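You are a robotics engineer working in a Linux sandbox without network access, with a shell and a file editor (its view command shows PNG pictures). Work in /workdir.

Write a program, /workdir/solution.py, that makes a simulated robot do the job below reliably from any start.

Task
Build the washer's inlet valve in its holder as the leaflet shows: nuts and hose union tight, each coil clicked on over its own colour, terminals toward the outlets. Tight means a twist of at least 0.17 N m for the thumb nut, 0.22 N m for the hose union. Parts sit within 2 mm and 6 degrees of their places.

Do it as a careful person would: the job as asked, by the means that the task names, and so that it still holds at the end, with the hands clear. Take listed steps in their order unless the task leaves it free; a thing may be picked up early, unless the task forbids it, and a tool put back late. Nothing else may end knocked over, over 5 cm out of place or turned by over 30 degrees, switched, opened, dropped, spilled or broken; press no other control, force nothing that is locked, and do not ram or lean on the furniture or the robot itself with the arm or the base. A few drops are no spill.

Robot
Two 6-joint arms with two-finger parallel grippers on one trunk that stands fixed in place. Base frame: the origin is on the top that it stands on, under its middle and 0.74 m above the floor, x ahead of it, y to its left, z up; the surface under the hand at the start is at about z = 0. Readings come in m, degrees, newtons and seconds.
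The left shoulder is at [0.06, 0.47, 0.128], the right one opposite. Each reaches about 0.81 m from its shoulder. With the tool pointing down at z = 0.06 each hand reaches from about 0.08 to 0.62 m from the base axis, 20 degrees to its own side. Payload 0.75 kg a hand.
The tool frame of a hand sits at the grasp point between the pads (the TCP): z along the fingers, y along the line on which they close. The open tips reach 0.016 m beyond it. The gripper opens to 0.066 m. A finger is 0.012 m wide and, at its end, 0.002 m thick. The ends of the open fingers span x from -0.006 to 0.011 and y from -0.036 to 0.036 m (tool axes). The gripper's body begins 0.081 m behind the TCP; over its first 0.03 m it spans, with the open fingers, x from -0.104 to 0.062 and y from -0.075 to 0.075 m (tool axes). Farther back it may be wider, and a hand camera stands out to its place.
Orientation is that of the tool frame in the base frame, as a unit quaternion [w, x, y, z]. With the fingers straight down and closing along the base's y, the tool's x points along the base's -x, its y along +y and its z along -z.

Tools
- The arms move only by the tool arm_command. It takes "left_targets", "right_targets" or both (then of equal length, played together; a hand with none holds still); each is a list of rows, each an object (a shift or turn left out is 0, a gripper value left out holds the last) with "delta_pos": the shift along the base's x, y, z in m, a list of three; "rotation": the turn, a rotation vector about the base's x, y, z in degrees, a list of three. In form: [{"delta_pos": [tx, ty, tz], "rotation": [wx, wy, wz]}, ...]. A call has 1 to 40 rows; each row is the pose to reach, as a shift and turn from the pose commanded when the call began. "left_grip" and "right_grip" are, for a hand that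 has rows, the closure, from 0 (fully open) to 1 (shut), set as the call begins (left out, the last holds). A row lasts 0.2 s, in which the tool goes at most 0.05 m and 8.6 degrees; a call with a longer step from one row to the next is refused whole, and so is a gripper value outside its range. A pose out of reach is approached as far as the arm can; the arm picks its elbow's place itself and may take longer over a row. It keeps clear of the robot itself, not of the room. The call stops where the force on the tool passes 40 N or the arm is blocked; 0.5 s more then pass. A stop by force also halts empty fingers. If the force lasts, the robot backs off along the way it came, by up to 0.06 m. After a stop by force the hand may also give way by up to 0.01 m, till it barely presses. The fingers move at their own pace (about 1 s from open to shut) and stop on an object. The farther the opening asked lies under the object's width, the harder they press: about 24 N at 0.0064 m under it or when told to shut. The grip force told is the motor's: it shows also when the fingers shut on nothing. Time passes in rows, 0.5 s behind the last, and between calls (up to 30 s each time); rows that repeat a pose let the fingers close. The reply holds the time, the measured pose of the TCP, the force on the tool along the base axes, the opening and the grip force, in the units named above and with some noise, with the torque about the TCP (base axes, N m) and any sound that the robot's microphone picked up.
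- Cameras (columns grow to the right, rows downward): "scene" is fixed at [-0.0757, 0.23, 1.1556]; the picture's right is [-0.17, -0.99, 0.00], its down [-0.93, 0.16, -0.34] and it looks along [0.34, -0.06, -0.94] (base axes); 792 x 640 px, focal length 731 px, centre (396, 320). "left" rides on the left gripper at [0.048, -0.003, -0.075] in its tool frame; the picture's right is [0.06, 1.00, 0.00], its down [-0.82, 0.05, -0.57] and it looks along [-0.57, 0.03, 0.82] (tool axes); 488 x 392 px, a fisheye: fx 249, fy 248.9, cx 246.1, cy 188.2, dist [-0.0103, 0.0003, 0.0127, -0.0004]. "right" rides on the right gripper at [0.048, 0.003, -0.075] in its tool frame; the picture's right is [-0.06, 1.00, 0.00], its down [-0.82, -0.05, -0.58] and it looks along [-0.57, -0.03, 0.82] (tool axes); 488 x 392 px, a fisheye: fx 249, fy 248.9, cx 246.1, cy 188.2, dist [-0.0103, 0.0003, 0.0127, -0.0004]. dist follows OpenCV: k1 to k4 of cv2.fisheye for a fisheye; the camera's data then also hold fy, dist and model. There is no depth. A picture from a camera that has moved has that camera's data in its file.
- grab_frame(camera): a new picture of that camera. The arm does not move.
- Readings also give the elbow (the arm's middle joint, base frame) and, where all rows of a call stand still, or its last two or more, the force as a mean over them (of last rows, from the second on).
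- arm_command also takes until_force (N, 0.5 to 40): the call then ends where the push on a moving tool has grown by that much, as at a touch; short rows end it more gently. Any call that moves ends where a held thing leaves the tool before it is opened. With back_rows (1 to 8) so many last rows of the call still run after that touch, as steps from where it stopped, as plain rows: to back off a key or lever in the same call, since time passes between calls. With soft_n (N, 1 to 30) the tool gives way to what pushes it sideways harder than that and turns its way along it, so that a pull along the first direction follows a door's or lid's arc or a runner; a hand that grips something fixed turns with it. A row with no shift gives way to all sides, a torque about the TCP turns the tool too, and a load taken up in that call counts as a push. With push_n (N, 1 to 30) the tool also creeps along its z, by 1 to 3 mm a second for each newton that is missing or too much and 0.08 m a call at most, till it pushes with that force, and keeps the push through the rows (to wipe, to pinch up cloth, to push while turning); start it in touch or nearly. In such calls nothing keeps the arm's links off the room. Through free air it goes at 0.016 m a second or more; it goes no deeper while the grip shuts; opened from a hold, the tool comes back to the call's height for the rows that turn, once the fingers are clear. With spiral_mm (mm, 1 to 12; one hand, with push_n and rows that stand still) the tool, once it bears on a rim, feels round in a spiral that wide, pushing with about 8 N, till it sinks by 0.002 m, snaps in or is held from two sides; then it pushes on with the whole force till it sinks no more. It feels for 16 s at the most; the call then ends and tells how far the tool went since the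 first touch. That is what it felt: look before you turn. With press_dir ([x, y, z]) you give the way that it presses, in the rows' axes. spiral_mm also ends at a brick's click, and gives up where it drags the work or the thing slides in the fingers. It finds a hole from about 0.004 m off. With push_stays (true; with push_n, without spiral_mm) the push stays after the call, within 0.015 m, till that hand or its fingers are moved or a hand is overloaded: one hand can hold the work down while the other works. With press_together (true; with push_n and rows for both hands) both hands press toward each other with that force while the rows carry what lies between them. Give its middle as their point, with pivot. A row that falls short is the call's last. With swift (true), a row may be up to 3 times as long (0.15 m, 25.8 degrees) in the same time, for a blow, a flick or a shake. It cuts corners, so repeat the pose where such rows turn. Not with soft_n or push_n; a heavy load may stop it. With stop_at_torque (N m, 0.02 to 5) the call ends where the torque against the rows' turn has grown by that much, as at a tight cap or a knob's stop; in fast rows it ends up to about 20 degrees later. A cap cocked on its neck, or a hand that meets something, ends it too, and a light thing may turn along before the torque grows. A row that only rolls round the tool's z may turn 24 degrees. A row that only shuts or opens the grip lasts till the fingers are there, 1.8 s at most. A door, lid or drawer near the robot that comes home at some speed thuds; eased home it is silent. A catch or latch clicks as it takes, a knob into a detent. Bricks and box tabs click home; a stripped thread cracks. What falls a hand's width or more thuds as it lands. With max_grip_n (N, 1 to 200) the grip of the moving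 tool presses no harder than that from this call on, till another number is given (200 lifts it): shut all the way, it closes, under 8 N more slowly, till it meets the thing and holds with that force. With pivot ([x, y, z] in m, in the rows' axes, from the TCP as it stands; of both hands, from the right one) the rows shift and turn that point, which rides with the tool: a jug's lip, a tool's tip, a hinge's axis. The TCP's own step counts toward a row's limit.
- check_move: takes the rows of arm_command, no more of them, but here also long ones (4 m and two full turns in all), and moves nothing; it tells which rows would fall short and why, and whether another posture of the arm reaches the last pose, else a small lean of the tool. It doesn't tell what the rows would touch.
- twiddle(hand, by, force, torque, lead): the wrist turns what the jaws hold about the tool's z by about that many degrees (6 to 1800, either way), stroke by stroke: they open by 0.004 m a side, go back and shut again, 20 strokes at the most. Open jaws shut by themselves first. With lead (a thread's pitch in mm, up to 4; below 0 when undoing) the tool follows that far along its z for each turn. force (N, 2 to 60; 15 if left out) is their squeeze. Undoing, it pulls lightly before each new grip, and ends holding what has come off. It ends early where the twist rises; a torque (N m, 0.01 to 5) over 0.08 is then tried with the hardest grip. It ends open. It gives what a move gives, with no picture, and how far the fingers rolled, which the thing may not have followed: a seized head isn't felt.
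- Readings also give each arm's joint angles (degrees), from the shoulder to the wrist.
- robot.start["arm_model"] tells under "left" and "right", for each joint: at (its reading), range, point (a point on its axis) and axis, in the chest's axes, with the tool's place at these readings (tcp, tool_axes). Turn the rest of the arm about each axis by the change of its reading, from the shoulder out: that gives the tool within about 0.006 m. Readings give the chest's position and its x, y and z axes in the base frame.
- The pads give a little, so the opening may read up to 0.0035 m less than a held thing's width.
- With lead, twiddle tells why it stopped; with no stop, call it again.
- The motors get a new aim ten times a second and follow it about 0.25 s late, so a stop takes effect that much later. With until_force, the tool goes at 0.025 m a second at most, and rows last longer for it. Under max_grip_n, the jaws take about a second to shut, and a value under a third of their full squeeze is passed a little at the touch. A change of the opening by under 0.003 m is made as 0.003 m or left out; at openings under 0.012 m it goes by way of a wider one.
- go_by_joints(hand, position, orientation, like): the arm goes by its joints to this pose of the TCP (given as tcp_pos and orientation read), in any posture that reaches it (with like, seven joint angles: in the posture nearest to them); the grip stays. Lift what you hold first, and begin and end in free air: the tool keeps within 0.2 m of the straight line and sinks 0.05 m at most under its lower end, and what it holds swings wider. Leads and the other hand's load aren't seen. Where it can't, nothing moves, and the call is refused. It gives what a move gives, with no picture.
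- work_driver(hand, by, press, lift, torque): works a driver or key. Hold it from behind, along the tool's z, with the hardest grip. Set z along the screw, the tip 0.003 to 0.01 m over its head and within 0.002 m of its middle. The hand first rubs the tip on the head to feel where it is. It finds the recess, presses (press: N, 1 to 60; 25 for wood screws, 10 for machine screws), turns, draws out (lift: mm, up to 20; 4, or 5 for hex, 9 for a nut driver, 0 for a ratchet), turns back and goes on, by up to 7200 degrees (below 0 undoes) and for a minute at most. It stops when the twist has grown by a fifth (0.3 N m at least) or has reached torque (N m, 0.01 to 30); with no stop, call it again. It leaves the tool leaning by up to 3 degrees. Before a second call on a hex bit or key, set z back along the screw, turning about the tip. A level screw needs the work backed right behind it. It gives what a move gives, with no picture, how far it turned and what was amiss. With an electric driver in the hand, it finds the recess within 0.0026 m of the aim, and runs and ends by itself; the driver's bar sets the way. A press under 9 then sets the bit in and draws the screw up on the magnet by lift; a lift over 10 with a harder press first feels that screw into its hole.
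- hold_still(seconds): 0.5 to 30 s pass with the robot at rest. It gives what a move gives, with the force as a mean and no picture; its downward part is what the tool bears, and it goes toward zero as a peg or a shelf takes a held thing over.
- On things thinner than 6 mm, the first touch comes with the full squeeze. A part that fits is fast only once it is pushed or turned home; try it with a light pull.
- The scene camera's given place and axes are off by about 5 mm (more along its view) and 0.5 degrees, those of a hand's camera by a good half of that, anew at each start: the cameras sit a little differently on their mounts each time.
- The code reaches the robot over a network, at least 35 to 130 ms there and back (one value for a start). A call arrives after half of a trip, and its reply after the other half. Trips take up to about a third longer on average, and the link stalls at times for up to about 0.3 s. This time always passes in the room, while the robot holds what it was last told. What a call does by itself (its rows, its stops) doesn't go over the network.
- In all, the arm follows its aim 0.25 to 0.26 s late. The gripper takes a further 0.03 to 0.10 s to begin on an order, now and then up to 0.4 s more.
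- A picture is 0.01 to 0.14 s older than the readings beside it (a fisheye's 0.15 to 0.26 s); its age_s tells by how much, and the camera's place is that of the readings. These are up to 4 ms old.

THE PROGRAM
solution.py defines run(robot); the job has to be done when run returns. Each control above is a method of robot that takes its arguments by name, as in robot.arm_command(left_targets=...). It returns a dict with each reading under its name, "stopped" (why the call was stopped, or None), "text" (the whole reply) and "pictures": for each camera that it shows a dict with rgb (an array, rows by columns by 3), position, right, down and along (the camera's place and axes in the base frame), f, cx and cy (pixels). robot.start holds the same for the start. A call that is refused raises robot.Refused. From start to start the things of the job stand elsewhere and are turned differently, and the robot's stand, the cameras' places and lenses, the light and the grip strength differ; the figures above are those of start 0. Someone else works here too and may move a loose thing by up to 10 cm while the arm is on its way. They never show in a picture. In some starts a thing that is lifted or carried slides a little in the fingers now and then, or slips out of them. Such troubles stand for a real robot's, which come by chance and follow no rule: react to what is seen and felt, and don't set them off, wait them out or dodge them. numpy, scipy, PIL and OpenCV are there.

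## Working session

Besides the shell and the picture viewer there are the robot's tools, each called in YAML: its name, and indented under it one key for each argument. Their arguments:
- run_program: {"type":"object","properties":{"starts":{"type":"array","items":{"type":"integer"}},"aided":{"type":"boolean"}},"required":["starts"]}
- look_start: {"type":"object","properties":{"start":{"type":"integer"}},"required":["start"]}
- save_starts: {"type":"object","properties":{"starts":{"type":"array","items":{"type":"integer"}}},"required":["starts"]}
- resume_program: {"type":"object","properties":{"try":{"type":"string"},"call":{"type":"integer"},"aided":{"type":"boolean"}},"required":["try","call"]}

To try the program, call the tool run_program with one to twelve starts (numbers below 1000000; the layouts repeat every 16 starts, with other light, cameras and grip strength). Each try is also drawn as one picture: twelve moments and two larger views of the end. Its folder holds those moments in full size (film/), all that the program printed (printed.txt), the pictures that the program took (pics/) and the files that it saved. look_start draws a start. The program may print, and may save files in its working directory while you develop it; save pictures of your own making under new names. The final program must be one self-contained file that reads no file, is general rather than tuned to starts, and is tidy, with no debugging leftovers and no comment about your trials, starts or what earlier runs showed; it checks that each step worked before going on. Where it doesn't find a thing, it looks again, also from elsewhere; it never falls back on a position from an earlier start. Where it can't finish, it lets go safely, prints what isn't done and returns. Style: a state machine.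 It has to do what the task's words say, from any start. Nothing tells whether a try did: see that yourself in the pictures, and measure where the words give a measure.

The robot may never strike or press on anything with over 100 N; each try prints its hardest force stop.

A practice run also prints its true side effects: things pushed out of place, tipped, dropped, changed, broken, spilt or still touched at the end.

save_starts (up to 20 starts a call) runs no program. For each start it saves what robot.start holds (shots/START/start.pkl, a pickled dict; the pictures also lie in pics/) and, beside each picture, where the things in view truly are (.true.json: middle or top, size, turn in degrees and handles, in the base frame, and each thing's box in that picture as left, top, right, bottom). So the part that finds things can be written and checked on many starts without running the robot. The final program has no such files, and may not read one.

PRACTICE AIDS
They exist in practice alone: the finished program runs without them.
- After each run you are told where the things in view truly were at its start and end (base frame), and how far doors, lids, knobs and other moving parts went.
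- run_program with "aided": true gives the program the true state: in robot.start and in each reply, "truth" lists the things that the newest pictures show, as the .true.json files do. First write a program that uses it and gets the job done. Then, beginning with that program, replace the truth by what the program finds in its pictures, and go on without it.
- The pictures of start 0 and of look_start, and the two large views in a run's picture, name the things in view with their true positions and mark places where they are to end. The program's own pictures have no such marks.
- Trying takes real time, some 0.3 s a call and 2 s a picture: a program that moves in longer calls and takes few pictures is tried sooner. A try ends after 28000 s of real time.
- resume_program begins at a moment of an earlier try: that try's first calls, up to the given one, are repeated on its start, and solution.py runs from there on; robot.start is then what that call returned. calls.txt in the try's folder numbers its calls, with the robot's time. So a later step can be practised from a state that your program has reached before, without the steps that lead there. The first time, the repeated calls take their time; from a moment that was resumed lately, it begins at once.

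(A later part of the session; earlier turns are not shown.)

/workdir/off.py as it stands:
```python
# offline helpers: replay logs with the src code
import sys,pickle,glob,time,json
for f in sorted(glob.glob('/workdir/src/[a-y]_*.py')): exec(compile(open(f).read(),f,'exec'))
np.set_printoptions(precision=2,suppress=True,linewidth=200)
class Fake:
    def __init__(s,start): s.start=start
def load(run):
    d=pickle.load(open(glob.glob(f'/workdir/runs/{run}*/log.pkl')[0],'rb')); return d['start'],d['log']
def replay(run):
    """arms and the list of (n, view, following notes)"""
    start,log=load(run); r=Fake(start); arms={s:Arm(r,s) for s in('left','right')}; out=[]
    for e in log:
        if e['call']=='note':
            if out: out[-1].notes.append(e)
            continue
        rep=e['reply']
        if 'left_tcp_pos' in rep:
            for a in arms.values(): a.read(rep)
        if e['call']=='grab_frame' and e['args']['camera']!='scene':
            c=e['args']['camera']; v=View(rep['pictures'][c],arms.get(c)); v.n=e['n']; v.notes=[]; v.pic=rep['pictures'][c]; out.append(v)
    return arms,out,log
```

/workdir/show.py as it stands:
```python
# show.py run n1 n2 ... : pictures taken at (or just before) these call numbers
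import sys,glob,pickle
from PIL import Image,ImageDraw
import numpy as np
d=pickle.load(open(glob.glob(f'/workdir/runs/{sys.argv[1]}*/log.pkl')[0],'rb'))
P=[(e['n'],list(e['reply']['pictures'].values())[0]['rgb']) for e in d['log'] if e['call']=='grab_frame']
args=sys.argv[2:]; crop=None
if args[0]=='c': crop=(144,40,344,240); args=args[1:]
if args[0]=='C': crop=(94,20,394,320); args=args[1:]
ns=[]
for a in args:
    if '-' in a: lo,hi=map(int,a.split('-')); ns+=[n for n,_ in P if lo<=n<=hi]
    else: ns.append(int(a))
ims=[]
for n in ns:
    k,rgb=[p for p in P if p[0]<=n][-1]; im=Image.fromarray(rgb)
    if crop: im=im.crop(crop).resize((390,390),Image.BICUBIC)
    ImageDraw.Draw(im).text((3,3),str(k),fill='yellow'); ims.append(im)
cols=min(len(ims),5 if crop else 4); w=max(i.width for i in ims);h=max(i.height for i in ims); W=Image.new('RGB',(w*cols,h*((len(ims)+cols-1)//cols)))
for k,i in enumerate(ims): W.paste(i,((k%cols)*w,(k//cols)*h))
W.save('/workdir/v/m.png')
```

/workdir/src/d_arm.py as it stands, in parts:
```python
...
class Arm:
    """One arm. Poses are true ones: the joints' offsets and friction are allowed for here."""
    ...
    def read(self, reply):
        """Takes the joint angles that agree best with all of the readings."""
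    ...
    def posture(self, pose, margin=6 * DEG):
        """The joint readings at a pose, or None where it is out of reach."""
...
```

run_program:
  starts: [38,39,40,41]
  aided: true

```text
start 38: the program ran to its end; ended at 1465 s after 897 calls; force stops 0; side effects: none; picture: runs/032_start38/film.png
truly, at the start (base frame, m): valve body middle [0.367, 0.356, 0.024], turned -92.0 degrees; diaphragm middle [0.135, 0.209, 0.008], turned -64.0 degrees; plunger middle [0.208, -0.162, 0.02], turned -124.0 degrees; guide tube middle [0.139, 0.263, 0.021], turned -97.0 degrees; diaphragm middle [0.204, 0.275, 0.008], turned -65.0 degrees; plunger middle [0.186, -0.195, 0.02], turned -124.0 degrees; guide tube middle [0.267, 0.336, 0.021], turned -100.0 degrees; diaphragm middle [0.276, 0.253, 0.008], turned -74.0 degrees; plunger middle [0.163, -0.228, 0.02], turned -124.0 degrees; guide tube middle [0.251, 0.387, 0.021], turned -93.0 degrees; clamp plate middle [0.528, -0.113, 0.016], turned -52.0 degrees; inlet strainer middle [0.239, 0.474, 0.014], turned -55.0 degrees; seal ring middle [0.136, -0.267, 0.025], turned -124.0 degrees; red coil middle [0.273, -0.24, 0.013], turned -86.0 degrees; yellow coil middle [0.226, -0.083, 0.013], turned -68.0 degrees; green coil middle [0.304, -0.142, 0.013], turned -81.0 degrees
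truly, at the end (base frame, m): valve body middle [0.26, 0.079, 0.036], turned -90.0 degrees; guide tube middle [0.241, 0.12, 0.052], turned -90.0 degrees; diaphragm middle [0.241, 0.04, 0.035], turned -82.0 degrees; plunger middle [0.24, 0.08, 0.048], turned -71.0 degrees; guide tube middle [0.261, 0.338, 0.021], turned -130.0 degrees; diaphragm middle [0.241, 0.08, 0.035], turned -80.0 degrees; plunger middle [0.241, 0.041, 0.048], turned -120.0 degrees; guide tube middle [0.251, 0.387, 0.021], turned -93.0 degrees; clamp plate middle [0.528, -0.113, 0.016], turned -52.0 degrees; inlet strainer middle [0.239, 0.474, 0.014], turned -55.0 degrees; seal ring middle [0.134, -0.268, 0.025], turned -125.0 degrees; red coil middle [0.273, -0.24, 0.013], turned -86.0 degrees; yellow coil middle [0.226, -0.083, 0.013], turned -68.0 degrees; green coil middle [0.304, -0.142, 0.013], turned -81.0 degrees; thumb nut middle [0.385, -0.049, 0.008], turned -77.0 degrees; thumb nut middle [0.425, -0.124, 0.008], turned -113.0 degrees
362 left guide tube: it is not in its seat
549 left guide tube: it does not go in
588 left guide tube: it does not go in
627 left guide tube: it does not go in
678 left guide tube: it does not go in
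719 left guide tube: it does not go in
764 left guide tube: it does not go in
805 left guide tube: it does not go in
851 left guide tube: it does not go in
888 left guide tube: it does not go in
896 Not done: left guide tube, middle guide tube, right guide tube, clamp plate, left thumb nut, right thumb nut, strainer, seal, hose union, middle coil, left coil, right coil

start 39: the program ran to its end; ended at 2015 s after 1153 calls; force stops 1, the hardest at 40 N; side effects: none; picture: runs/032_start39/film.png
truly, at the start (base frame, m): valve body middle [0.385, 0.274, 0.024], turned -76.0 degrees; diaphragm middle [0.141, 0.224, 0.008], turned -120.0 degrees; plunger middle [0.138, -0.057, 0.02], turned -76.0 degrees; guide tube middle [0.251, 0.264, 0.021], turned -93.0 degrees; diaphragm middle [0.105, 0.293, 0.008], turned -123.0 degrees; plunger middle [0.148, -0.096, 0.02], turned -76.0 degrees; guide tube middle [0.259, 0.332, 0.021], turned -80.0 degrees; diaphragm middle [0.187, 0.38, 0.008], turned -70.0 degrees; plunger middle [0.157, -0.134, 0.02], turned -76.0 degrees; guide tube middle [0.253, 0.412, 0.021], turned -85.0 degrees; clamp plate middle [0.49, -0.183, 0.016], turned -88.0 degrees; inlet strainer middle [0.115, 0.352, 0.014], turned -91.0 degrees; seal ring middle [0.168, -0.18, 0.025], turned -76.0 degrees; red coil middle [0.253, -0.237, 0.013], turned -100.0 degrees; yellow coil middle [0.301, -0.116, 0.013], turned -106.0 degrees; green coil middle [0.27, -0.18, 0.013], turned -93.0 degrees
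truly, at the end (base frame, m): valve body middle [0.259, 0.08, 0.036], turned -90.0 degrees; guide tube middle [0.239, 0.12, 0.052], turned -66.0 degrees; guide tube middle [0.239, 0.08, 0.052], turned -106.0 degrees; plunger middle [0.208, 0.06, 0.015], turned 167.0 degrees; guide tube middle [0.24, 0.04, 0.052], turned -144.0 degrees; clamp plate middle [0.24, 0.079, 0.042], turned -90.0 degrees; inlet strainer middle [0.301, 0.081, 0.058], turned -88.0 degrees; seal ring middle [0.303, 0.079, 0.07], turned -35.0 degrees; red coil middle [0.253, -0.237, 0.013], turned -100.0 degrees; yellow coil middle [0.301, -0.116, 0.013], turned -106.0 degrees; green coil middle [0.27, -0.18, 0.013], turned -93.0 degrees; thumb nut middle [0.24, 0.16, 0.052], turned -122.0 degrees; thumb nut middle [0.24, 0.0, 0.052], turned -108.0 degrees; hose union middle [0.361, -0.107, 0.021], turned -95.0 degrees; plate rest middle [0.49, -0.183, 0.007], turned -88.0 degrees; plunger block middle [0.153, -0.116, 0.013], turned -77.0 degrees
816 seal: it is no longer where it was
863 seal: the fingers did not get it
886 seal: the fingers did not get it
908 seal: the fingers did not get it
931 seal: the fingers did not get it
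954 seal: the fingers did not get it
976 seal: the fingers did not get it
1006 seal: it slipped out of the fingers
1132 seal: it is no longer where it was
1149 seal: the left arm was stopped: stopped in row 7 (left hand): the force on the tool passed its limit at 40 N (the readings are from after the stop); the commanded pose is now the measured one
1152 Not done: seal, hose union, middle coil, left coil, right coil

start 40: the program ran to its end; ended at 1883 s after 1123 calls; force stops 0; side effects: none; picture: runs/032_start40/film.png
truly, at the start (base frame, m): valve body middle [0.464, 0.284, 0.024], turned -94.0 degrees; diaphragm middle [0.175, 0.218, 0.008], turned -98.0 degrees; plunger middle [0.156, -0.075, 0.02], turned -73.0 degrees; guide tube middle [0.36, 0.235, 0.021], turned -75.0 degrees; diaphragm middle [0.236, 0.306, 0.008], turned -91.0 degrees; plunger middle [0.168, -0.113, 0.02], turned -73.0 degrees; guide tube middle [0.317, 0.323, 0.021], turned -77.0 degrees; diaphragm middle [0.191, 0.268, 0.008], turned -124.0 degrees; plunger middle [0.179, -0.151, 0.02], turned -73.0 degrees; guide tube middle [0.359, 0.387, 0.021], turned -102.0 degrees; clamp plate middle [0.534, -0.076, 0.016], turned -76.0 degrees; inlet strainer middle [0.189, 0.445, 0.014], turned -104.0 degrees; seal ring middle [0.193, -0.196, 0.025], turned -73.0 degrees; red coil middle [0.261, -0.111, 0.013], turned -86.0 degrees; yellow coil middle [0.327, -0.082, 0.013], turned -65.0 degrees; green coil middle [0.353, -0.144, 0.013], turned -115.0 degrees
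truly, at the end (base frame, m): valve body middle [0.308, 0.081, 0.036], turned -90.0 degrees; guide tube middle [0.29, 0.12, 0.052], turned -48.0 degrees; guide tube middle [0.247, 0.053, 0.025], turned -56.0 degrees; guide tube middle [0.289, 0.081, 0.052], turned -102.0 degrees; clamp plate middle [0.534, -0.076, 0.016], turned -76.0 degrees; inlet strainer middle [0.189, 0.445, 0.014], turned -104.0 degrees; seal ring middle [0.192, -0.195, 0.025], turned -73.0 degrees; red coil middle [0.261, -0.111, 0.013], turned -86.0 degrees; yellow coil middle [0.327, -0.082, 0.013], turned -65.0 degrees; green coil middle [0.353, -0.144, 0.013], turned -115.0 degrees; thumb nut middle [0.417, -0.06, 0.008], turned -111.0 degrees; thumb nut middle [0.458, -0.122, 0.008], turned -106.0 degrees; hose union middle [0.442, -0.215, 0.021], turned -54.0 degrees; plunger block middle [0.175, -0.136, 0.013], turned -73.0 degrees; leaflet middle [0.647, 0.434, 0.133], turned -90.0 degrees; plate rest middle [0.534, -0.076, 0.007], turned -76.0 degrees
437 middle guide tube: it does not go in
475 middle guide tube: it does not go in
518 middle guide tube: it does not go in
564 middle guide tube: it does not go in
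613 middle guide tube: it does not go in
651 middle guide tube: it does not go in
686 middle guide tube: it is not in its seat
758 middle guide tube: it does not go in
800 right guide tube: no hand can bring it from where it is
907 right guide tube: no hand can bring it from where it is
1015 right guide tube: no hand can bring it from where it is
1122 right guide tube: no hand can bring it from where it is
1122 Not done: right guide tube, clamp plate, left thumb nut, right thumb nut, strainer, seal, hose union, middle coil, left coil, right coil

start 41: the program ran to its end; ended at 0 s after 0 calls; force stops 0; side effects: none; picture: runs/032_start41/film.png
truly, at the start (base frame, m): valve body middle [0.436, 0.335, 0.024], turned -92.0 degrees; diaphragm middle [0.268, 0.254, 0.008], turned -80.0 degrees; plunger middle [0.161, -0.014, 0.02], turned -99.0 degrees; guide tube middle [0.195, 0.199, 0.021], turned -100.0 degrees; diaphragm middle [0.194, 0.341, 0.008], turned -108.0 degrees; plunger middle [0.155, -0.054, 0.02], turned -99.0 degrees; guide tube middle [0.328, 0.301, 0.021], turned -88.0 degrees; diaphragm middle [0.24, 0.418, 0.008], turned -58.0 degrees; plunger middle [0.149, -0.093, 0.02], turned -99.0 degrees; guide tube middle [0.329, 0.381, 0.021], turned -100.0 degrees; clamp plate middle [0.52, -0.054, 0.016], turned -108.0 degrees; inlet strainer middle [0.215, 0.468, 0.014], turned -73.0 degrees; seal ring middle [0.141, -0.14, 0.025], turned -99.0 degrees; red coil middle [0.224, -0.179, 0.013], turned -63.0 degrees; yellow coil middle [0.342, -0.119, 0.013], turned -103.0 degrees; green coil middle [0.293, -0.193, 0.013], turned -110.0 degrees
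truly, at the end (base frame, m): valve body middle [0.436, 0.335, 0.024], turned -92.0 degrees; diaphragm middle [0.268, 0.254, 0.008], turned -80.0 degrees; plunger middle [0.161, -0.014, 0.02], turned -99.0 degrees; guide tube middle [0.195, 0.199, 0.021], turned -100.0 degrees; diaphragm middle [0.194, 0.341, 0.008], turned -108.0 degrees; plunger middle [0.155, -0.054, 0.02], turned -99.0 degrees; guide tube middle [0.328, 0.301, 0.021], turned -88.0 degrees; diaphragm middle [0.24, 0.418, 0.008], turned -58.0 degrees; plunger middle [0.149, -0.093, 0.02], turned -99.0 degrees; guide tube middle [0.329, 0.381, 0.021], turned -100.0 degrees; clamp plate middle [0.52, -0.054, 0.016], turned -108.0 degrees; inlet strainer middle [0.215, 0.468, 0.014], turned -73.0 degrees; seal ring middle [0.141, -0.14, 0.025], turned -99.0 degrees; red coil middle [0.224, -0.179, 0.013], turned -63.0 degrees; yellow coil middle [0.342, -0.119, 0.013], turned -103.0 degrees; green coil middle [0.293, -0.193, 0.013], turned -110.0 degrees
0 valve body: a pose is out of the right arm's reach
0 valve body: a pose is out of the right arm's reach
0 valve body: a pose is out of the right arm's reach
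0 valve body: a pose is out of the right arm's reach
0 valve body: a pose is out of the right arm's reach
0 valve body: a pose is out of the right arm's reach
0 valve body: a pose is out of the right arm's reach
0 valve body: a pose is out of the right arm's reach
0 valve body: a pose is out of the right arm's reach
0 valve body: a pose is out of the right arm's reach
0 Not done: valve body, left diaphragm, middle diaphragm, right diaphragm, left plunger, middle plunger, right plunger, left guide tube, middle guide tube, right guide tube, clamp plate, left thumb nut, right thumb nut, strainer, seal, hose union, middle coil, left coil, right coil
0 valve body: a pose is out of the right arm's reach
```

```bash
cd /workdir
grep -v cand runs/032_start38/say.txt | cut -c1-170 | sed -n 12,125p
```

```text
108/194 found plunger [ 186.2 -197.4    4.9] y55.2 s0.65 plunger [ 208.8 -164.4    5. ] y55.2 s0.64 plunger [ 163.3 -230.3    4.9] y55.2 s0.62
108/194 == valve body left 1.01  r 0.31 0.43 lean 0.07372 0.18 tilt 0.07372 0.18
112/232 look body [352.1 352.9  -0. ] y-91.8 s0.68 [-0.1 0.1 -0.1 | -0.0 0.0 0.0] 0.34
116/237 gripped 0 0.0315 25.90 0.62 [0.2 0.3 0.1 | 0.2 0.1 0.2] [0.0 0.0 -0.1 | -0.0 0.2 0.0]
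119/240 in hand 0.62 0.0315 [0.0 -0.0 -0.1 | -0.1 0.1 0.0]
122/246 in hand 0.60 0.0315 [-0.0 0.0 -0.1 | -0.0 0.0 -0.0]
127/253 hover 4 [-0.2 -0.8 15.8 | -0.2 -0.1 0.2]
129/256 dip [0.5 0.6 11.3 | 0.3 0.2 0.4] [0.6, 0.3, -1.6]
137/269 down [0.5 -0.2 1.5 | -0.5 -0.1 0.0] [-0.2, -1.4, 2.8]
155/301 placed 0.66 [0.3 -0.0 0.5 | 0.1 0.2 0.0]
155/301 rings ['red', 'yellow', 'green']
155/301 == left diaphragm left 2.68  r 0.27 0.40 lean 0.003096 0.20 tilt 0.003096 0.20
158/315 look diaphragm [138.2 207.1  -0.1] y-75.0 s0.72 [-0.2 -0.2 -0.0 | -0.0 -0.0 0.0] 0.15
165/323 gripped 3 0.0062 9.30 0.53 [-0.9 0.1 0.1 | 0.2 -0.2 -0.1] [-0.7 0.1 0.6 | 0.0 -1.3 -0.0]
168/326 in hand 0.62 0.0062 [-0.8 0.0 0.7 | 0.0 -1.5 -0.0]
171/331 in hand 0.60 0.0062 [-0.9 0.0 0.8 | 0.0 -1.7 -0.0]
171/331 body 0.43 [0.0 0.0 0.0 | -0.0 -0.0 0.0]
174/335 hover 2 [0.3 -0.4 11.3 | -0.2 -0.1 0.3]
176/338 dip [-0.6 1.4 3.1 | 0.8 0.4 0.2] [0.0, -1.1, -0.3]
177/340 down [0.2 -0.1 -0.9 | -0.1 -0.0 -0.1] [1.8, -4.5, 3.4]
183/347 placed 0.75 [0.0 0.0 1.2 | -0.4 0.1 0.0]
183/347 == middle diaphragm left 2.68  r 0.31 0.43 lean 0.009924 0.19 tilt 0.009924 0.19
186/355 look diaphragm [279.8 250.7  -0.1] y-45.0 s0.72 [0.2 0.3 -0.0 | -0.0 -0.0 0.0] 0.15
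190/360 gripped 0 0.0063 7.90 0.54 [-0.9 0.4 0.5 | 0.2 0.1 0.1] [-0.2 0.0 0.5 | -0.0 -0.7 -0.0]
193/363 in hand 0.55 0.0063 [-1.3 0.1 5.9 | 0.0 -1.3 -0.0]
193/363 SLID
196/368 in hand 0.51 0.0063 [-0.2 0.1 -0.3 | 0.0 -0.5 -0.0]
196/368 body 0.62 [-0.1 0.1 0.1 | 0.0 -0.0 -0.0]
198/371 hover 1 [0.4 -0.2 11.6 | -0.1 -0.1 0.1]
199/373 dip [-0.6 1.3 6.5 | 0.7 0.1 0.3] [-2.0, 4.3, -2.9]
202/378 down [-0.4 -0.9 -2.3 | 0.3 -0.1 0.0] [-0.3, 3.2, -0.4]
208/384 placed 0.76 [-0.6 0.1 0.5 | -1.2 -2.2 0.0]
208/384 == right diaphragm left 2.68  r 0.25 0.47 lean 0.01125 0.19 tilt 0.01125 0.19
211/392 look diaphragm [207.9 272.9  -0.1] y-30.0 s0.69 [0.1 0.0 -0.0 | -0.0 -0.0 0.0] 0.16
215/397 gripped 0 0.0063 8.00 0.49 [-0.6 0.3 -0.3 | 0.0 -0.2 -0.0] [-0.7 0.0 0.9 | 0.0 -1.3 0.0]
218/400 in hand 0.63 0.0063 [-0.8 0.1 0.7 | 0.0 -1.6 0.0]
221/405 in hand 0.60 0.0063 [-0.9 0.0 4.0 | 0.0 -2.1 -0.0]
221/405 SLID
221/405 body 0.56 [-0.1 0.4 0.0 | 0.0 0.0 0.1]
224/409 hover 2 [0.6 -0.3 11.3 | -0.5 -0.3 0.4]
225/411 dip [0.1 0.9 6.0 | 0.2 -0.0 0.4] [1.7, -3.2, 1.1]
230/419 down [0.0 0.1 -1.4 | -0.2 0.2 -0.0] [-3.0, 5.5, 3.6]
236/426 placed 0.76 [-0.3 0.4 -0.5 | -1.7 -0.9 0.0]
236/426 == left plunger right 1.65  r 0.34 0.62 lean 14.99 15.00 tilt 0.06005 0.19
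240/441 look plunger [ 208.9 -164.8    5. ] y100.2 s0.68 [0.0 -0.5 -0.0 | 0.0 0.0 0.0] 0.68
245/446 gripped 1 0.0056 26.10 0.35 [-1.4 0.5 1.2 | -0.1 -0.1 0.0] [-0.1 -0.0 -0.2 | -0.0 -0.3 0.0]
248/449 in hand 0.63 0.0056 [0.7 -0.2 -0.1 | -0.0 1.1 0.0]
251/454 in hand 0.67 0.0056 [0.2 -0.1 2.2 | -0.0 -0.5 0.0]
251/454 body 0.60 [-0.7 0.3 -0.0 | 0.0 -0.0 -0.1]
256/460 hover 4 [0.2 0.2 12.6 | 0.2 -0.2 0.1]
258/464 dip [-0.1 -1.3 9.6 | -0.4 0.0 0.1] [-2.2, -7.6, -2.2]
263/472 down [-0.9 -0.1 1.0 | -0.1 0.1 0.0] [-0.1, 0.8, 0.8]
269/479 placed 0.54 [-0.1 0.0 -0.0 | -0.3 -0.4 0.0]
269/479 == middle plunger right 1.30  r 0.30 0.58 lean 15.06 15.00 tilt 0.0616 0.19
272/487 look plunger [ 185.2 -198.8    4.9] y25.2 s0.54 [-1.1 -1.5 -0.0 | -0.0 -0.0 -0.0] 0.54
276/491 gripped 0 0.0057 26.10 0.45 [-1.3 0.3 0.8 | -0.0 -0.1 0.1] [0.0 0.0 0.1 | 0.0 0.1 -0.0]
279/494 in hand 0.55 0.0057 [-0.2 0.0 0.3 | 0.0 0.1 -0.0]
282/500 in hand 0.57 0.0057 [0.1 0.0 2.5 | 0.0 1.0 -0.0]
282/500 body 0.67 [-0.2 -0.4 0.0 | 0.0 -0.0 -0.1]
283/502 hover 0 [-0.2 0.1 12.6 | 0.2 0.1 0.0]
284/504 dip [-0.1 0.9 6.8 | -0.0 0.2 0.1] [1.7, 5.0, 0.9]
286/507 down [-0.0 1.2 -0.7 | 0.3 0.0 0.0] [-2.5, -6.0, -0.1]
292/514 placed 0.75 [-0.4 0.1 -0.4 | -0.7 -0.2 0.0]
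292/514 == right plunger right 0.63  r 0.26 0.54 lean 0.05801 0.19 tilt 0.05801 0.19
295/522 look plunger [ 161.6 -231.     4.9] y70.2 s0.64 [-1.7 -0.7 -0.0 | -0.0 0.0 -0.0] 0.64
303/530 gripped 4 0.0057 25.80 0.39 [0.2 -0.2 -0.2 | 0.2 0.2 0.1] [0.0 -0.0 0.2 | -0.0 0.3 0.0]
306/534 in hand 0.45 0.0057 [-0.8 0.0 2.4 | 0.0 1.0 0.0]
309/539 in hand 0.42 0.0057 [-0.6 0.0 -0.2 | 0.0 -0.9 -0.0]
309/539 body 0.71 [0.3 0.0 0.0 | -0.0 -0.0 -0.2]
313/544 hover 3 [-0.3 0.2 11.7 | 0.3 0.1 0.0]
314/546 dip [-0.1 0.5 6.1 | -0.1 0.2 0.0] [2.1, 4.7, 1.1]
315/548 down [1.0 0.9 -1.0 | 0.1 -0.4 0.1] [1.3, 1.2, 1.2]
321/554 placed 0.72 [-0.0 0.2 0.3 | -1.7 0.5 0.0]
321/554 == left guide tube left 0.33  r 0.23 0.40 lean 0.02277 0.19 tilt 0.02277 0.19
325/566 look guide tube [142.7 260.7  -0.1] y-75.0 s0.61 [0.2 0.1 0.0 | -0.0 -0.0 -0.0] 0.09644
329/570 gripped 0 0.0155 25.30 0.51 [-0.3 0.2 -0.4 | 0.0 -0.1 -0.2] [-0.2 0.0 -0.1 | -0.0 -0.7 -0.0]
332/573 in hand 0.56 0.0155 [0.1 -0.0 -0.5 | -0.0 -0.5 -0.0]
335/578 in hand 0.45 0.0155 [0.1 0.1 -0.6 | 0.1 -0.6 0.0]
335/578 body 0.52 [0.1 0.1 0.0 | -0.0 -0.0 0.2]
338/582 hover 2 [0.2 -0.1 34.4 | -0.1 0.0 0.0]
339/584 dip [0.1 -0.0 28.8 | 0.4 0.3 -0.0] [0.9, -1.8, 0.0]
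344/592 down [0.9 -1.2 -0.5 | -0.4 -0.2 0.1] [2.6, -2.7, 2.6]
350/599 placed 0.30 [0.6 -0.9 2.1 | -1.2 -0.4 0.0]
362/622 placed 0.24 [0.4 -0.3 -1.0 | 1.0 0.2 -0.0]
362/622 !! left guide tube: it is not in its seat
485/851 == left guide tube left 0.32  r 0.25 0.40 lean 0.02717 0.19 tilt 0.02717 0.19
489/888 look guide tube [270.8 333.8  -0.1] y-45.0 s0.63 [0.1 0.2 0.0 | -0.0 -0.0 -0.0] 0.0701
493/892 gripped 0 0.0162 25.70 0.53 [-0.6 0.1 0.2 | -0.0 0.0 0.1] [-0.2 0.0 -0.6 | -0.0 -1.0 0.0]
496/896 in hand 0.55 0.0162 [-0.1 -0.0 -0.1 | 0.0 -0.3 0.0]
499/901 in hand 0.31 0.0162 [0.1 -0.0 0.3 | 0.0 0.3 0.0]
499/901 body 0.54 [0.4 -0.7 0.0 | 0.0 -0.0 -0.1]
510/914 hover 10 [0.6 -1.1 36.2 | -0.9 -0.4 1.1]
511/916 dip [0.3 0.1 29.5 | 0.1 0.1 1.1] [-0.3, -1.5, 20.7]
514/920 down [0.7 0.0 28.0 | -0.1 -0.1 0.2] [-3.2, 4.4, 22.3]
527/936 hover 12 [0.5 -0.7 30.2 | -0.2 -0.3 -0.6]
529/939 dip [0.7 -0.5 29.0 | 0.1 -0.3 -0.7] [-1.4, 2.0, 2.9]
532/944 down [1.1 -1.6 28.5 | -0.5 -0.3 0.0] [-0.2, 1.4, 4.3]
534/947 hover 1 [0.4 -0.9 32.4 | -0.6 -0.3 0.2]
536/950 dip [0.8 -0.3 28.4 | 0.0 -0.3 0.2] [-0.7, 1.4, 3.2]
539/955 down [1.1 -1.3 28.5 | -0.6 -0.4 0.1] [-1.7, 2.0, 5.3]
544/961 hover 4 [0.4 -0.3 31.4 | -0.6 -0.4 -0.1]
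546/964 dip [-0.2 0.6 28.2 | 0.0 -0.1 -0.2] [-1.6, 1.8, 4.6]
549/969 down [-0.1 0.9 28.2 | -0.0 -0.2 -0.2] [-1.7, 3.2, 3.1]
549/969 !! left guide tube: it does not go in
552/972 in hand 0.12 0.0155 [-0.5 -0.0 -0.2 | -0.0 -0.0 -0.0]
555/976 in hand 0.09048 0.0155 [-0.4 -0.0 -0.2 | -0.0 0.1 -0.0]
555/976 body 0.56 [0.1 0.1 0.0 | 0.0 -0.0 -0.0]
557/979 hover 1 [0.3 -0.3 33.0 | 0.0 -0.1 -0.2]
559/982 dip [0.4 0.0 28.6 | 0.6 0.1 -0.1] [0.6, -0.7, 2.1]
562/987 down [1.1 -2.1 28.6 | -0.4 -0.4 -0.2] [-0.5, 2.1, 5.0]
566/992 hover 3 [0.7 -0.6 32.1 | -0.2 -0.5 0.0]
568/995 dip [0.1 -0.1 28.3 | 0.3 -0.3 0.1] [-0.4, 0.5, 6.0]
571/1000 down [-0.1 -1.2 28.6 | -0.6 -0.3 0.1] [-2.2, 4.6, 5.2]
576/1006 hover 4 [-0.2 -0.2 31.4 | 0.0 -0.1 0.3]
```

```bash
cd /workdir; cat tr.py; cat > t.py <<'E'
exec(open('off.py').read())
say=lambda *a:0
start,log=load('032_start41'); r=Fake(start)
for s in ('left','right'):
    a=Arm(r,s); print(start[s+'_joint angles'],start[s+'_tcp_pos'],a.posture(a.pose),a.stretch,np.degrees(a.joints))
E
python3 t.py
```

```text
# tr.py RUN name [n1 n2]: how the true poses of things of that name changed (aided runs)
from off import *
def truths(run):
    start,log=load(run)
    for e in log:
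        if e['call']!='note' and e['reply'].get('truth'): yield e['n'],e['call'],e['reply']['truth']
if __name__=='__main__':
    run,name=sys.argv[1:3]; lo,hi=map(int,sys.argv[3:5]) if len(sys.argv)>3 else (0,9999); seen=set()
    for n,call,T in truths(run):
        for t in T:
            if name in t['name']:
                key=tuple(np.round(np.array(t['centre'])*1000).astype(int).tolist())
                if key not in seen and lo<=n<=hi: print(n,key,end='; ')
                seen.add(key)
    print()
[29.3, -3.3, 0.0, 89.3, 0.0, 94.8, 29.1] [0.3555, 0.3042, 0.252] [ 0.51 -0.06  1.56 -0.    1.65  0.51] 0.6040545911953651 [29.31 -3.29 89.31 -0.   94.81 29.11]
[56.5, 48.0, 0.0, 15.7, 0.1, 116.8, 56.3] [0.3527, -0.0281, 0.2174] None 0.604049092965543 [ 56.47  48.01  15.71   0.09 116.82  56.28]
```

```bash
cd /workdir; python3 show.py 032_start38 321 335 350-362 499
```

```text
(no output)
```

View /workdir/v/m.png

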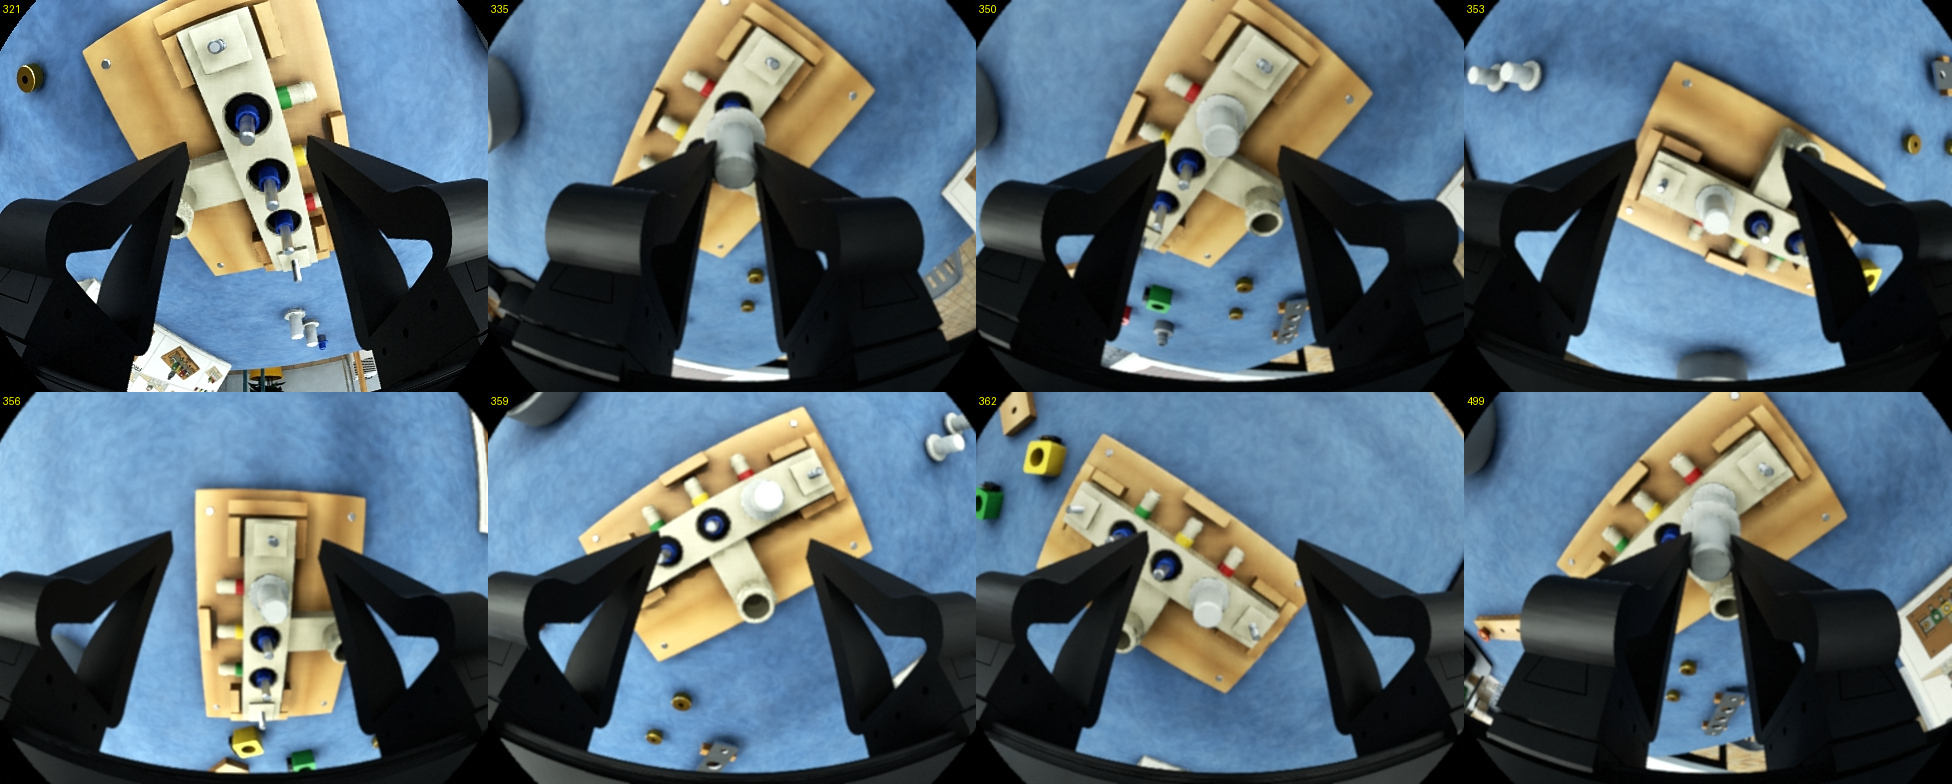

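```bash
cd /workdir; grep -v "cand\|found" runs/032_start39/say.txt | cut -c1-150 | awk -F/ '$1>=225 && $1<=480'; python3 tr.py 032_start39 plunger 225 480
```

```text
226/406 gripped 2 0.0049 24.50 0.79 [1.0 0.4 -0.0 | -0.1 0.3 -0.6] [0.0 0.0 -0.2 | 0.0 -0.8 0.0]
229/409 in hand 0.79 0.0049 [-0.1 -0.0 0.2 | -0.0 -0.2 0.0]
232/416 in hand 0.57 0.0049 [-0.0 0.0 0.1 | 0.0 1.0 -0.0]
232/416 body 0.67 [-0.2 0.0 -0.0 | 0.0 0.0 -0.1]
234/419 hover 1 [0.3 -0.5 12.4 | -0.1 -0.1 -0.1]
235/420 dip [0.1 0.1 6.8 | 0.5 0.1 -0.1] [0.1, -3.5, 0.7]
239/426 down [-0.1 -1.1 -0.1 | -0.4 -0.1 -0.3] [0.0, -0.9, 6.3]
245/434 placed 0.74 [-0.1 -0.2 3.7 | 0.2 -0.7 -0.0]
257/456 placed 0.77 [-0.0 -0.7 -0.3 | 1.4 -0.6 -0.0]
257/456 == left plunger left 0.63  r 0.53 0.39 lean 0.02564 0.08835 tilt 0.02564 0.08835
260/466 look plunger [136.1 -53.9   5. ] y-76.2 s0.52 [-0.1 0.4 -0.0 | 0.0 -0.0 -0.0] 0.52
264/471 gripped 0 0.0054 31.60 0.19 [0.7 0.1 -0.0 | -0.1 0.4 -0.1] [0.0 0.0 0.0 | 0.0 0.0 0.0]
267/474 in hand 0.50 0.0054 [-0.6 0.1 -0.3 | 0.0 -1.0 0.0]
270/479 in hand 0.57 0.0054 [-0.5 0.1 -0.3 | 0.0 -1.0 0.0]
270/479 body 0.62 [0.0 -0.1 0.0 | 0.0 -0.0 -0.0]
276/486 hover 5 [0.2 0.0 12.2 | -0.1 -0.2 -0.1]
277/488 dip [-0.5 1.8 5.7 | 0.8 0.3 -0.0] [-2.2, 2.2, 0.6]
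278/490 down [-0.1 0.0 -2.3 | 0.2 0.0 0.0] [1.2, -0.9, 2.8]
284/496 placed 0.64 [0.2 0.2 -0.8 | 0.3 0.3 -0.0]
284/496 == middle plunger left 1.26  r 0.57 0.43 lean 14.98 14.93 tilt 0.02566 0.087
287/504 look plunger [145.9 -91.8   5. ] y-76.2 s0.45 [0.1 1.4 -0.0 | -0.0 0.0 0.0] 0.45
301/519 gripped 10 0.0054 32.00 0.31 [0.6 -0.9 -0.9 | 0.2 -0.2 0.1] [0.0 0.0 0.0 | 0.0 0.0 -0.0]
304/522 in hand 0.23 0.0054 [0.0 -0.0 0.2 | -0.0 0.1 0.0]
307/527 in hand 0.24 0.0054 [-0.3 0.0 0.2 | -0.0 -0.7 -0.0]
307/527 body 0.64 [0.0 -0.0 0.0 | -0.0 -0.0 -0.1]
313/535 hover 5 [-0.1 -0.3 13.5 | -0.1 -0.3 -0.5]
314/536 dip [0.1 2.1 6.6 | 1.0 -0.1 -0.4] [-1.4, 1.7, -0.1]
315/538 down [0.1 0.7 -1.1 | 0.2 -0.1 -0.2] [-0.1, -0.3, -1.2]
321/545 placed 0.52 [0.0 0.1 -1.1 | -1.5 1.9 0.0]
321/545 == right plunger right 0.63  r 0.35 0.54 lean 0.02623 0.08465 tilt 0.02623 0.08465
325/556 look plunger [ 153.7 -132.     5. ] y73.8 s0.42 [-1.6 0.2 0.0 | -0.0 -0.0 -0.0] 0.42
329/561 gripped 0 0.0058 32.10 0.27 [0.1 0.4 -0.0 | -0.1 0.0 -0.1] [0.1 0.0 0.2 | 0.0 -0.2 0.0]
332/564 in hand 0.52 0.0058 [0.6 0.0 0.0 | 0.0 1.2 -0.0]
335/569 in hand 0.31 0.0058 [0.0 -0.0 3.0 | -0.0 -0.3 0.0]
335/569 body 0.68 [-0.2 0.1 0.0 | -0.0 -0.0 0.0]
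338/573 hover 2 [0.2 0.6 12.5 | 0.3 -0.0 0.1]
339/574 dip [-0.3 -0.5 6.4 | -0.2 0.2 0.1] [0.0, -2.6, 0.4]
343/581 down [-0.3 2.3 2.0 | 0.7 -0.1 0.1] [-0.7, -3.4, 5.5]
349/588 placed 0.32 [0.1 -0.0 0.2 | 0.1 -0.3 -0.0]
349/588 == left guide tube left 0.32  r 0.28 0.39 lean 0.009288 0.08302 tilt 0.009288 0.08302
353/598 look guide tube [247.6 267.    0. ] y-60.0 s0.67 [0.1 0.0 0.0 | -0.0 0.0 -0.0] 0.0827
357/603 gripped 0 0.016 32.30 0.61 [0.7 0.2 0.6 | 0.1 0.1 -0.1] [0.0 -0.0 -1.0 | 0.0 -0.9 -0.0]
360/606 in hand 0.64 0.016 [0.2 -0.0 -0.3 | -0.0 0.0 0.0]
363/611 in hand 0.40 0.016 [0.1 0.0 -0.4 | 0.0 -0.3 -0.0]
363/611 body 0.67 [-0.2 0.1 -0.0 | -0.0 -0.0 0.1]
367/616 hover 3 [0.3 -0.4 34.2 | 0.0 -0.2 0.0]
368/618 dip [0.6 0.5 29.1 | 0.7 0.1 0.0] [1.5, -3.4, 1.1]
376/631 down [0.6 0.2 -0.6 | 0.0 -0.0 -0.3] [-1.4, 2.3, 5.7]
382/638 placed 0.54 [0.5 -0.4 1.4 | -1.5 -1.1 0.0]
382/638 == middle guide tube left 0.31  r 0.24 0.42 lean 0.009585 0.08253 tilt 0.009585 0.08253
385/643 look guide tube [255. 335.  -0.] y-30.0 s0.67 [0.1 0.2 0.0 | -0.0 -0.0 0.0] 0.07843
389/647 gripped 0 0.0163 31.90 0.60 [0.1 0.2 -0.4 | -0.0 0.0 -0.1] [-0.0 -0.0 -1.0 | 0.0 -1.0 0.0]
392/650 in hand 0.60 0.0163 [0.1 0.0 -0.3 | 0.0 -0.1 0.0]
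395/656 in hand 0.41 0.0163 [0.0 0.0 0.2 | 0.1 0.1 0.0]
395/656 body 0.72 [0.2 0.1 0.0 | 0.0 -0.0 -0.1]
396/658 hover 0 [0.5 -0.3 35.4 | -0.1 -0.2 -0.2]
397/659 dip [-0.0 1.2 27.1 | 1.1 0.3 -0.1] [-0.1, -1.3, 0.2]
406/674 down [0.3 -0.1 -0.1 | 0.1 -0.2 0.1] [0.0, -0.1, 6.7]
412/681 placed 0.45 [0.4 -0.3 2.4 | -1.4 -1.8 0.0]
412/681 == right guide tube left 0.49  r 0.20 0.46 lean 0.02756 0.08087 tilt 0.02756 0.08087
415/688 look guide tube [248.8 415.6   0. ] y-15.0 s0.64 [0.1 0.2 0.0 | -0.0 -0.0 -0.0] 0.08207
419/692 gripped 0 0.0155 32.30 0.61 [0.4 0.1 -0.5 | 0.2 0.0 0.0] [0.0 -0.0 -0.8 | -0.0 -0.8 -0.0]
422/695 in hand 0.61 0.0155 [0.1 -0.0 -0.4 | 0.0 -0.2 -0.0]
425/702 in hand 0.43 0.0155 [-0.1 0.1 -0.2 | 0.1 -1.5 -0.0]
425/702 body 0.73 [0.1 -0.2 0.0 | -0.0 0.0 -0.1]
429/707 hover 3 [-0.0 -0.2 35.8 | -0.3 -0.0 -0.1]
430/709 dip [0.6 -0.1 26.9 | 0.4 0.1 -0.2] [-1.8, 4.3, -1.8]
442/728 down [1.1 -1.6 -0.3 | -0.2 -0.1 -0.0] [-3.1, 8.1, 2.9]
448/735 placed 0.36 [0.6 -1.1 1.9 | -0.8 0.2 0.0]
448/735 == clamp plate right 2.92  r 0.52 0.58 lean 15.02 15.03 tilt 0.0543 0.08079
452/747 look clamp plate [ 489.  -179.1   14.2] y92.3 s0.76 [-0.1 -0.9 0.2 | 0.0 -0.0 -0.1] 0.91
464/760 gripped 8 0.0316 31.50 0.75 [-0.3 0.3 -1.2 | -0.0 0.1 0.4] [0.0 0.0 -0.1 | 0.0 -0.1 -0.0]
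467/763 in hand 0.71 0.0316 [0.0 0.0 -0.0 | 0.0 0.0 0.0]
470/769 in hand 0.67 0.0316 [-0.0 -0.0 0.1 | -0.0 -0.0 -0.0]
470/769 body 0.41 [0.4 -0.2 -0.0 | -0.0 0.0 -0.1]
475/776 hover 4 [-0.3 0.3 34.8 | 0.1 0.1 -0.1]
476/777 dip [-0.1 0.1 31.7 | -0.1 0.3 -0.1] [1.0, 3.7, 0.7]
479/782 down [0.5 1.8 32.3 | 0.8 0.1 0.2] [-2.4, -8.0, 5.1]
263 (138, -56, 20); 265 (138, -56, 35); 265 (147, -93, 20); 265 (157, -132, 20); 266 (138, -55, 35); 268 (240, 121, 70); 271 (239, 121, 62); 272 (240, 119, 62); 273 (241, 118, 62); 274 (241, 119, 62); 276 (240, 120, 60); 277 (239, 122, 54); 278 (240, 120, 46); 280 (240, 120, 48); 299 (148, -92, 20); 300 (148, -92, 21); 302 (149, -92, 40); 302 (157, -130, 20); 305 (241, 80, 70); 308 (239, 81, 62); 309 (240, 81, 62); 311 (241, 79, 63); 312 (242, 79, 63); 314 (241, 83, 55); 315 (241, 82, 48); 317 (240, 82, 48); 330 (156, -130, 40); 331 (157, -130, 40); 333 (241, 45, 71); 334 (241, 45, 69); 336 (240, 46, 64); 337 (240, 47, 64); 338 (240, 46, 60); 339 (240, 81, 48); 339 (240, 45, 54); 340 (240, 48, 51); 341 (240, 47, 52); 344 (240, 48, 52); 345 (209, 61, 16); 346 (208, 61, 15); 378 (240, 121, 48); 400 (241, 80, 48); 403 (240, 80, 48); 434 (240, 119, 48); 434 (208, 60, 15); 437 (241, 119, 48); 444 (240, 79, 48); 476 (241, 120, 48); 477 (241, 121, 48); 477 (241, 81, 48); 
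```

```bash
cd /workdir; grep -v "cand\|found" runs/032_start40/say.txt | cut -c1-150 | awk -F/ '$1>=265 && $1<=440'; python3 tr.py 032_start40 plunger 225 800
```

```text
266/470 hover 7 [0.5 -1.0 13.1 | -0.2 -0.1 0.3]
267/472 dip [-0.7 0.6 4.2 | 0.9 0.5 0.3] [0.6, -1.2, -2.0]
268/473 down [0.5 -0.4 -2.3 | -0.0 -0.1 0.1] [3.3, -3.9, 2.7]
274/480 placed 0.65 [-0.0 -0.1 -0.8 | 0.9 1.2 -0.0]
274/480 == middle plunger left 1.26  r 0.59 0.46 lean 14.96 14.97 tilt 0.04034 0.09232
277/488 look plunger [ 168.4 -114.7    5. ] y-88.4 s0.65 [0.1 0.0 -0.0 | -0.0 0.0 0.0] 0.65
284/496 gripped 3 0.0057 27.80 0.39 [5.7 -0.8 -0.8 | 0.3 0.3 0.5] [0.1 0.0 -0.1 | 0.0 0.0 0.0]
287/499 in hand 0.39 0.0057 [1.2 0.1 -0.7 | 0.0 1.9 -0.0]
290/504 in hand 0.32 0.0057 [-0.0 0.1 -0.1 | 0.0 -0.5 -0.0]
290/504 body 0.67 [-0.2 -0.2 -0.0 | -0.0 -0.0 -0.1]
295/511 hover 4 [0.0 -0.5 13.5 | -0.3 -0.3 0.4]
296/512 dip [-0.7 0.0 7.2 | 0.3 0.2 0.8] [-0.2, 1.4, -0.6]
298/516 down [0.2 -1.6 -1.5 | -0.4 -0.1 -0.0] [0.3, 1.1, -1.0]
304/522 placed 0.39 [-0.0 -0.2 7.5 | 0.5 0.1 -0.0]
316/545 placed 0.32 [-0.1 -0.0 0.4 | -0.1 0.3 -0.0]
316/545 == right plunger right 0.85  r 0.34 0.56 lean 0.04038 0.09192 tilt 0.04038 0.09192
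320/558 look plunger [ 179.6 -152.2    5. ] y61.6 s0.61 [-0.2 1.0 -0.0 | 0.0 0.0 0.0] 0.61
324/563 gripped 0 0.0056 27.70 0.42 [0.1 -0.3 -0.3 | -0.0 -0.1 -0.1] [0.0 0.0 0.2 | 0.0 0.3 -0.0]
327/566 in hand 0.47 0.0056 [-1.4 0.0 2.5 | 0.0 -0.3 0.0]
330/572 in hand 0.51 0.0056 [-0.5 0.1 0.2 | 0.0 -0.7 0.0]
330/572 body 0.49 [-0.3 0.5 0.0 | 0.0 -0.0 0.0]
332/574 hover 1 [0.4 0.8 13.3 | 0.2 -0.1 0.2]
334/578 dip [-0.1 -0.2 5.2 | -0.5 0.2 0.1] [-2.5, -6.1, -1.4]
335/579 down [0.2 2.0 -1.0 | 0.3 -0.2 -0.0] [3.8, 9.5, 1.0]
341/586 placed 0.24 [-0.0 -0.0 3.9 | -1.0 0.3 0.0]
354/616 placed 0.39 [-0.0 0.1 0.0 | -1.7 0.1 0.0]
354/616 == left guide tube left 0.32  r 0.38 0.42 lean 0.02304 0.08729 tilt 0.02304 0.08729
357/624 look guide tube [360.8 232.8  -0.1] y-60.0 s0.71 [0.4 0.0 0.0 | -0.0 0.0 -0.0] 0.13
366/634 gripped 5 0.0158 28.10 0.61 [-1.3 0.2 -0.6 | 0.1 -0.3 -0.1] [-0.1 0.0 -0.8 | -0.0 -1.1 -0.0]
369/637 in hand 0.59 0.0158 [0.0 -0.0 0.1 | 0.0 0.1 0.0]
372/642 in hand 0.40 0.0158 [0.4 0.0 -0.1 | 0.0 0.1 0.0]
372/642 body 0.65 [-0.1 0.4 -0.0 | -0.0 -0.0 -0.1]
375/646 hover 2 [0.4 -0.5 34.1 | 0.1 0.0 0.2]
377/649 dip [-0.8 1.5 25.1 | 1.2 0.7 0.2] [2.5, -3.3, 0.4]
384/661 down [1.0 0.0 -0.4 | -0.2 -0.3 -0.0] [-0.3, -0.7, 7.3]
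390/668 placed 0.42 [0.6 -0.1 -0.6 | -0.7 -0.6 0.0]
390/668 == middle guide tube left 0.31  r 0.30 0.45 lean 0.02875 0.08574 tilt 0.02875 0.08574
393/673 look guide tube [318.  320.5  -0.1] y-30.0 s0.68 [0.2 0.1 0.0 | -0.0 0.0 -0.0] 0.08932
397/677 gripped 0 0.0165 27.60 0.62 [-1.2 0.0 -0.0 | 0.3 -0.0 0.3] [-0.1 0.0 -0.3 | 0.0 -0.5 -0.0]
400/680 in hand 0.64 0.0165 [0.2 0.0 -0.7 | 0.0 -0.2 -0.0]
403/686 in hand 0.38 0.0165 [-0.3 0.0 -0.0 | 0.0 -1.0 -0.0]
403/686 body 0.65 [0.1 -0.2 0.0 | -0.0 -0.0 0.0]
406/690 hover 2 [0.4 -0.5 34.5 | -0.3 -0.2 -0.1]
407/692 dip [0.0 0.4 28.5 | 0.5 0.3 -0.2] [-0.4, 2.0, 0.8]
409/695 down [3.2 -4.6 27.8 | -0.7 -0.5 0.0] [0.1, -0.7, 3.2]
415/702 hover 5 [0.6 -0.5 30.4 | 0.2 0.0 -0.0]
417/706 dip [0.8 -0.9 28.3 | 0.3 0.1 -0.0] [0.8, -1.3, 2.8]
420/711 down [2.6 -4.4 28.0 | -1.0 -0.6 0.0] [1.5, -1.3, 2.0]
423/715 hover 2 [0.3 -0.7 31.5 | -0.6 -0.3 0.0]
425/718 dip [0.8 -1.1 28.1 | -0.4 -0.2 -0.1] [1.5, -1.3, 5.0]
428/723 down [2.3 -3.6 28.1 | -1.0 -0.7 -0.1] [-1.9, 3.7, 0.9]
432/728 hover 3 [0.2 0.0 30.6 | -0.4 -0.4 0.1]
434/731 dip [0.0 -0.1 27.8 | -0.2 -0.1 0.2] [0.3, 0.4, 3.0]
437/736 down [2.7 -4.7 26.9 | -1.3 -0.7 -0.3] [-1.0, 0.9, 3.4]
437/736 !! middle guide tube: it does not go in
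440/740 in hand 0.48 0.0165 [-0.7 -0.0 0.5 | 0.1 -1.0 -0.0]
253 (156, -75, 36); 256 (291, 120, 70); 259 (291, 119, 62); 262 (290, 118, 62); 267 (289, 120, 53); 268 (290, 119, 46); 270 (290, 119, 48); 282 (169, -114, 20); 282 (180, -151, 20); 285 (169, -113, 36); 285 (180, -150, 20); 288 (296, 75, 70); 291 (292, 77, 61); 292 (294, 75, 62); 293 (294, 76, 62); 295 (293, 75, 62); 296 (293, 75, 56); 297 (294, 73, 50); 298 (290, 120, 48); 298 (294, 74, 47); 300 (294, 73, 46); 322 (179, -150, 20); 325 (179, -150, 39); 326 (179, -150, 40); 328 (291, 39, 65); 331 (290, 39, 61); 332 (290, 41, 62); 333 (291, 41, 60); 334 (290, 40, 53); 335 (290, 42, 47); 336 (290, 42, 49); 337 (290, 42, 48); 380 (290, 121, 48); 407 (294, 73, 45); 408 (295, 71, 45); 416 (294, 74, 45); 418 (294, 72, 45); 419 (294, 72, 46); 420 (295, 72, 45); 452 (294, 71, 45); 454 (294, 70, 45); 462 (295, 70, 45); 470 (293, 72, 47); 471 (293, 74, 46); 473 (294, 74, 46); 487 (295, 68, 45); 488 (296, 67, 44); 489 (295, 67, 43); 490 (296, 66, 43); 492 (295, 66, 43); 493 (296, 65, 42); 494 (290, 41, 48); 495 (296, 64, 42); 496 (291, 41, 48); 497 (296, 65, 40); 498 (296, 64, 40); 499 (297, 63, 40); 500 (297, 63, 43); 502 (291, 119, 48); 502 (298, 63, 43); 504 (297, 63, 42); 505 (291, 120, 48); 505 (298, 62, 40); 506 (299, 60, 40); 507 (298, 61, 44); 511 (297, 61, 44); 512 (299, 59, 39); 513 (299, 58, 39); 514 (299, 59, 45); 515 (298, 60, 45); 516 (298, 60, 44); 519 (297, 60, 39); 536 (295, 60, 39); 537 (296, 60, 40); 543 (295, 59, 40); 544 (295, 61, 43); 545 (296, 61, 43); 546 (296, 62, 43); 549 (296, 61, 41); 550 (296, 60, 41); 554 (297, 62, 43); 557 (298, 59, 39); 560 (299, 60, 41); 561 (298, 62, 43); 565 (298, 61, 39); 578 (298, 61, 41); 580 (300, 59, 39); 581 (299, 61, 39); 583 (300, 61, 44); 585 (300, 62, 44); 586 (299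, 62, 43); 587 (299, 62, 41); 588 (300, 62, 41); 589 (300, 61, 42); 592 (299, 62, 44); 593 (299, 61, 44); 596 (299, 60, 39); 609 (299, 60, 43); 612 (299, 60, 44); 613 (300, 60, 44); 624 (300, 60, 41); 629 (299, 61, 42); 631 (299, 59, 43); 634 (300, 59, 45); 636 (300, 60, 45); 637 (299, 59, 40); 643 (301, 60, 45); 644 (302, 58, 39); 647 (301, 58, 45); 648 (301, 59, 45); 649 (302, 59, 45); 651 (302, 60, 45); 652 (301, 60, 39); 664 (302, 59, 39); 665 (303, 58, 39); 670 (303, 57, 39); 728 (304, 56, 39); 729 (304, 55, 40); 730 (304, 56, 40); 736 (305, 55, 40); 739 (303, 56, 39); 746 (303, 56, 40); 755 (304, 55, 39); 756 (305, 54, 40); 759 (304, 54, 39); 
```

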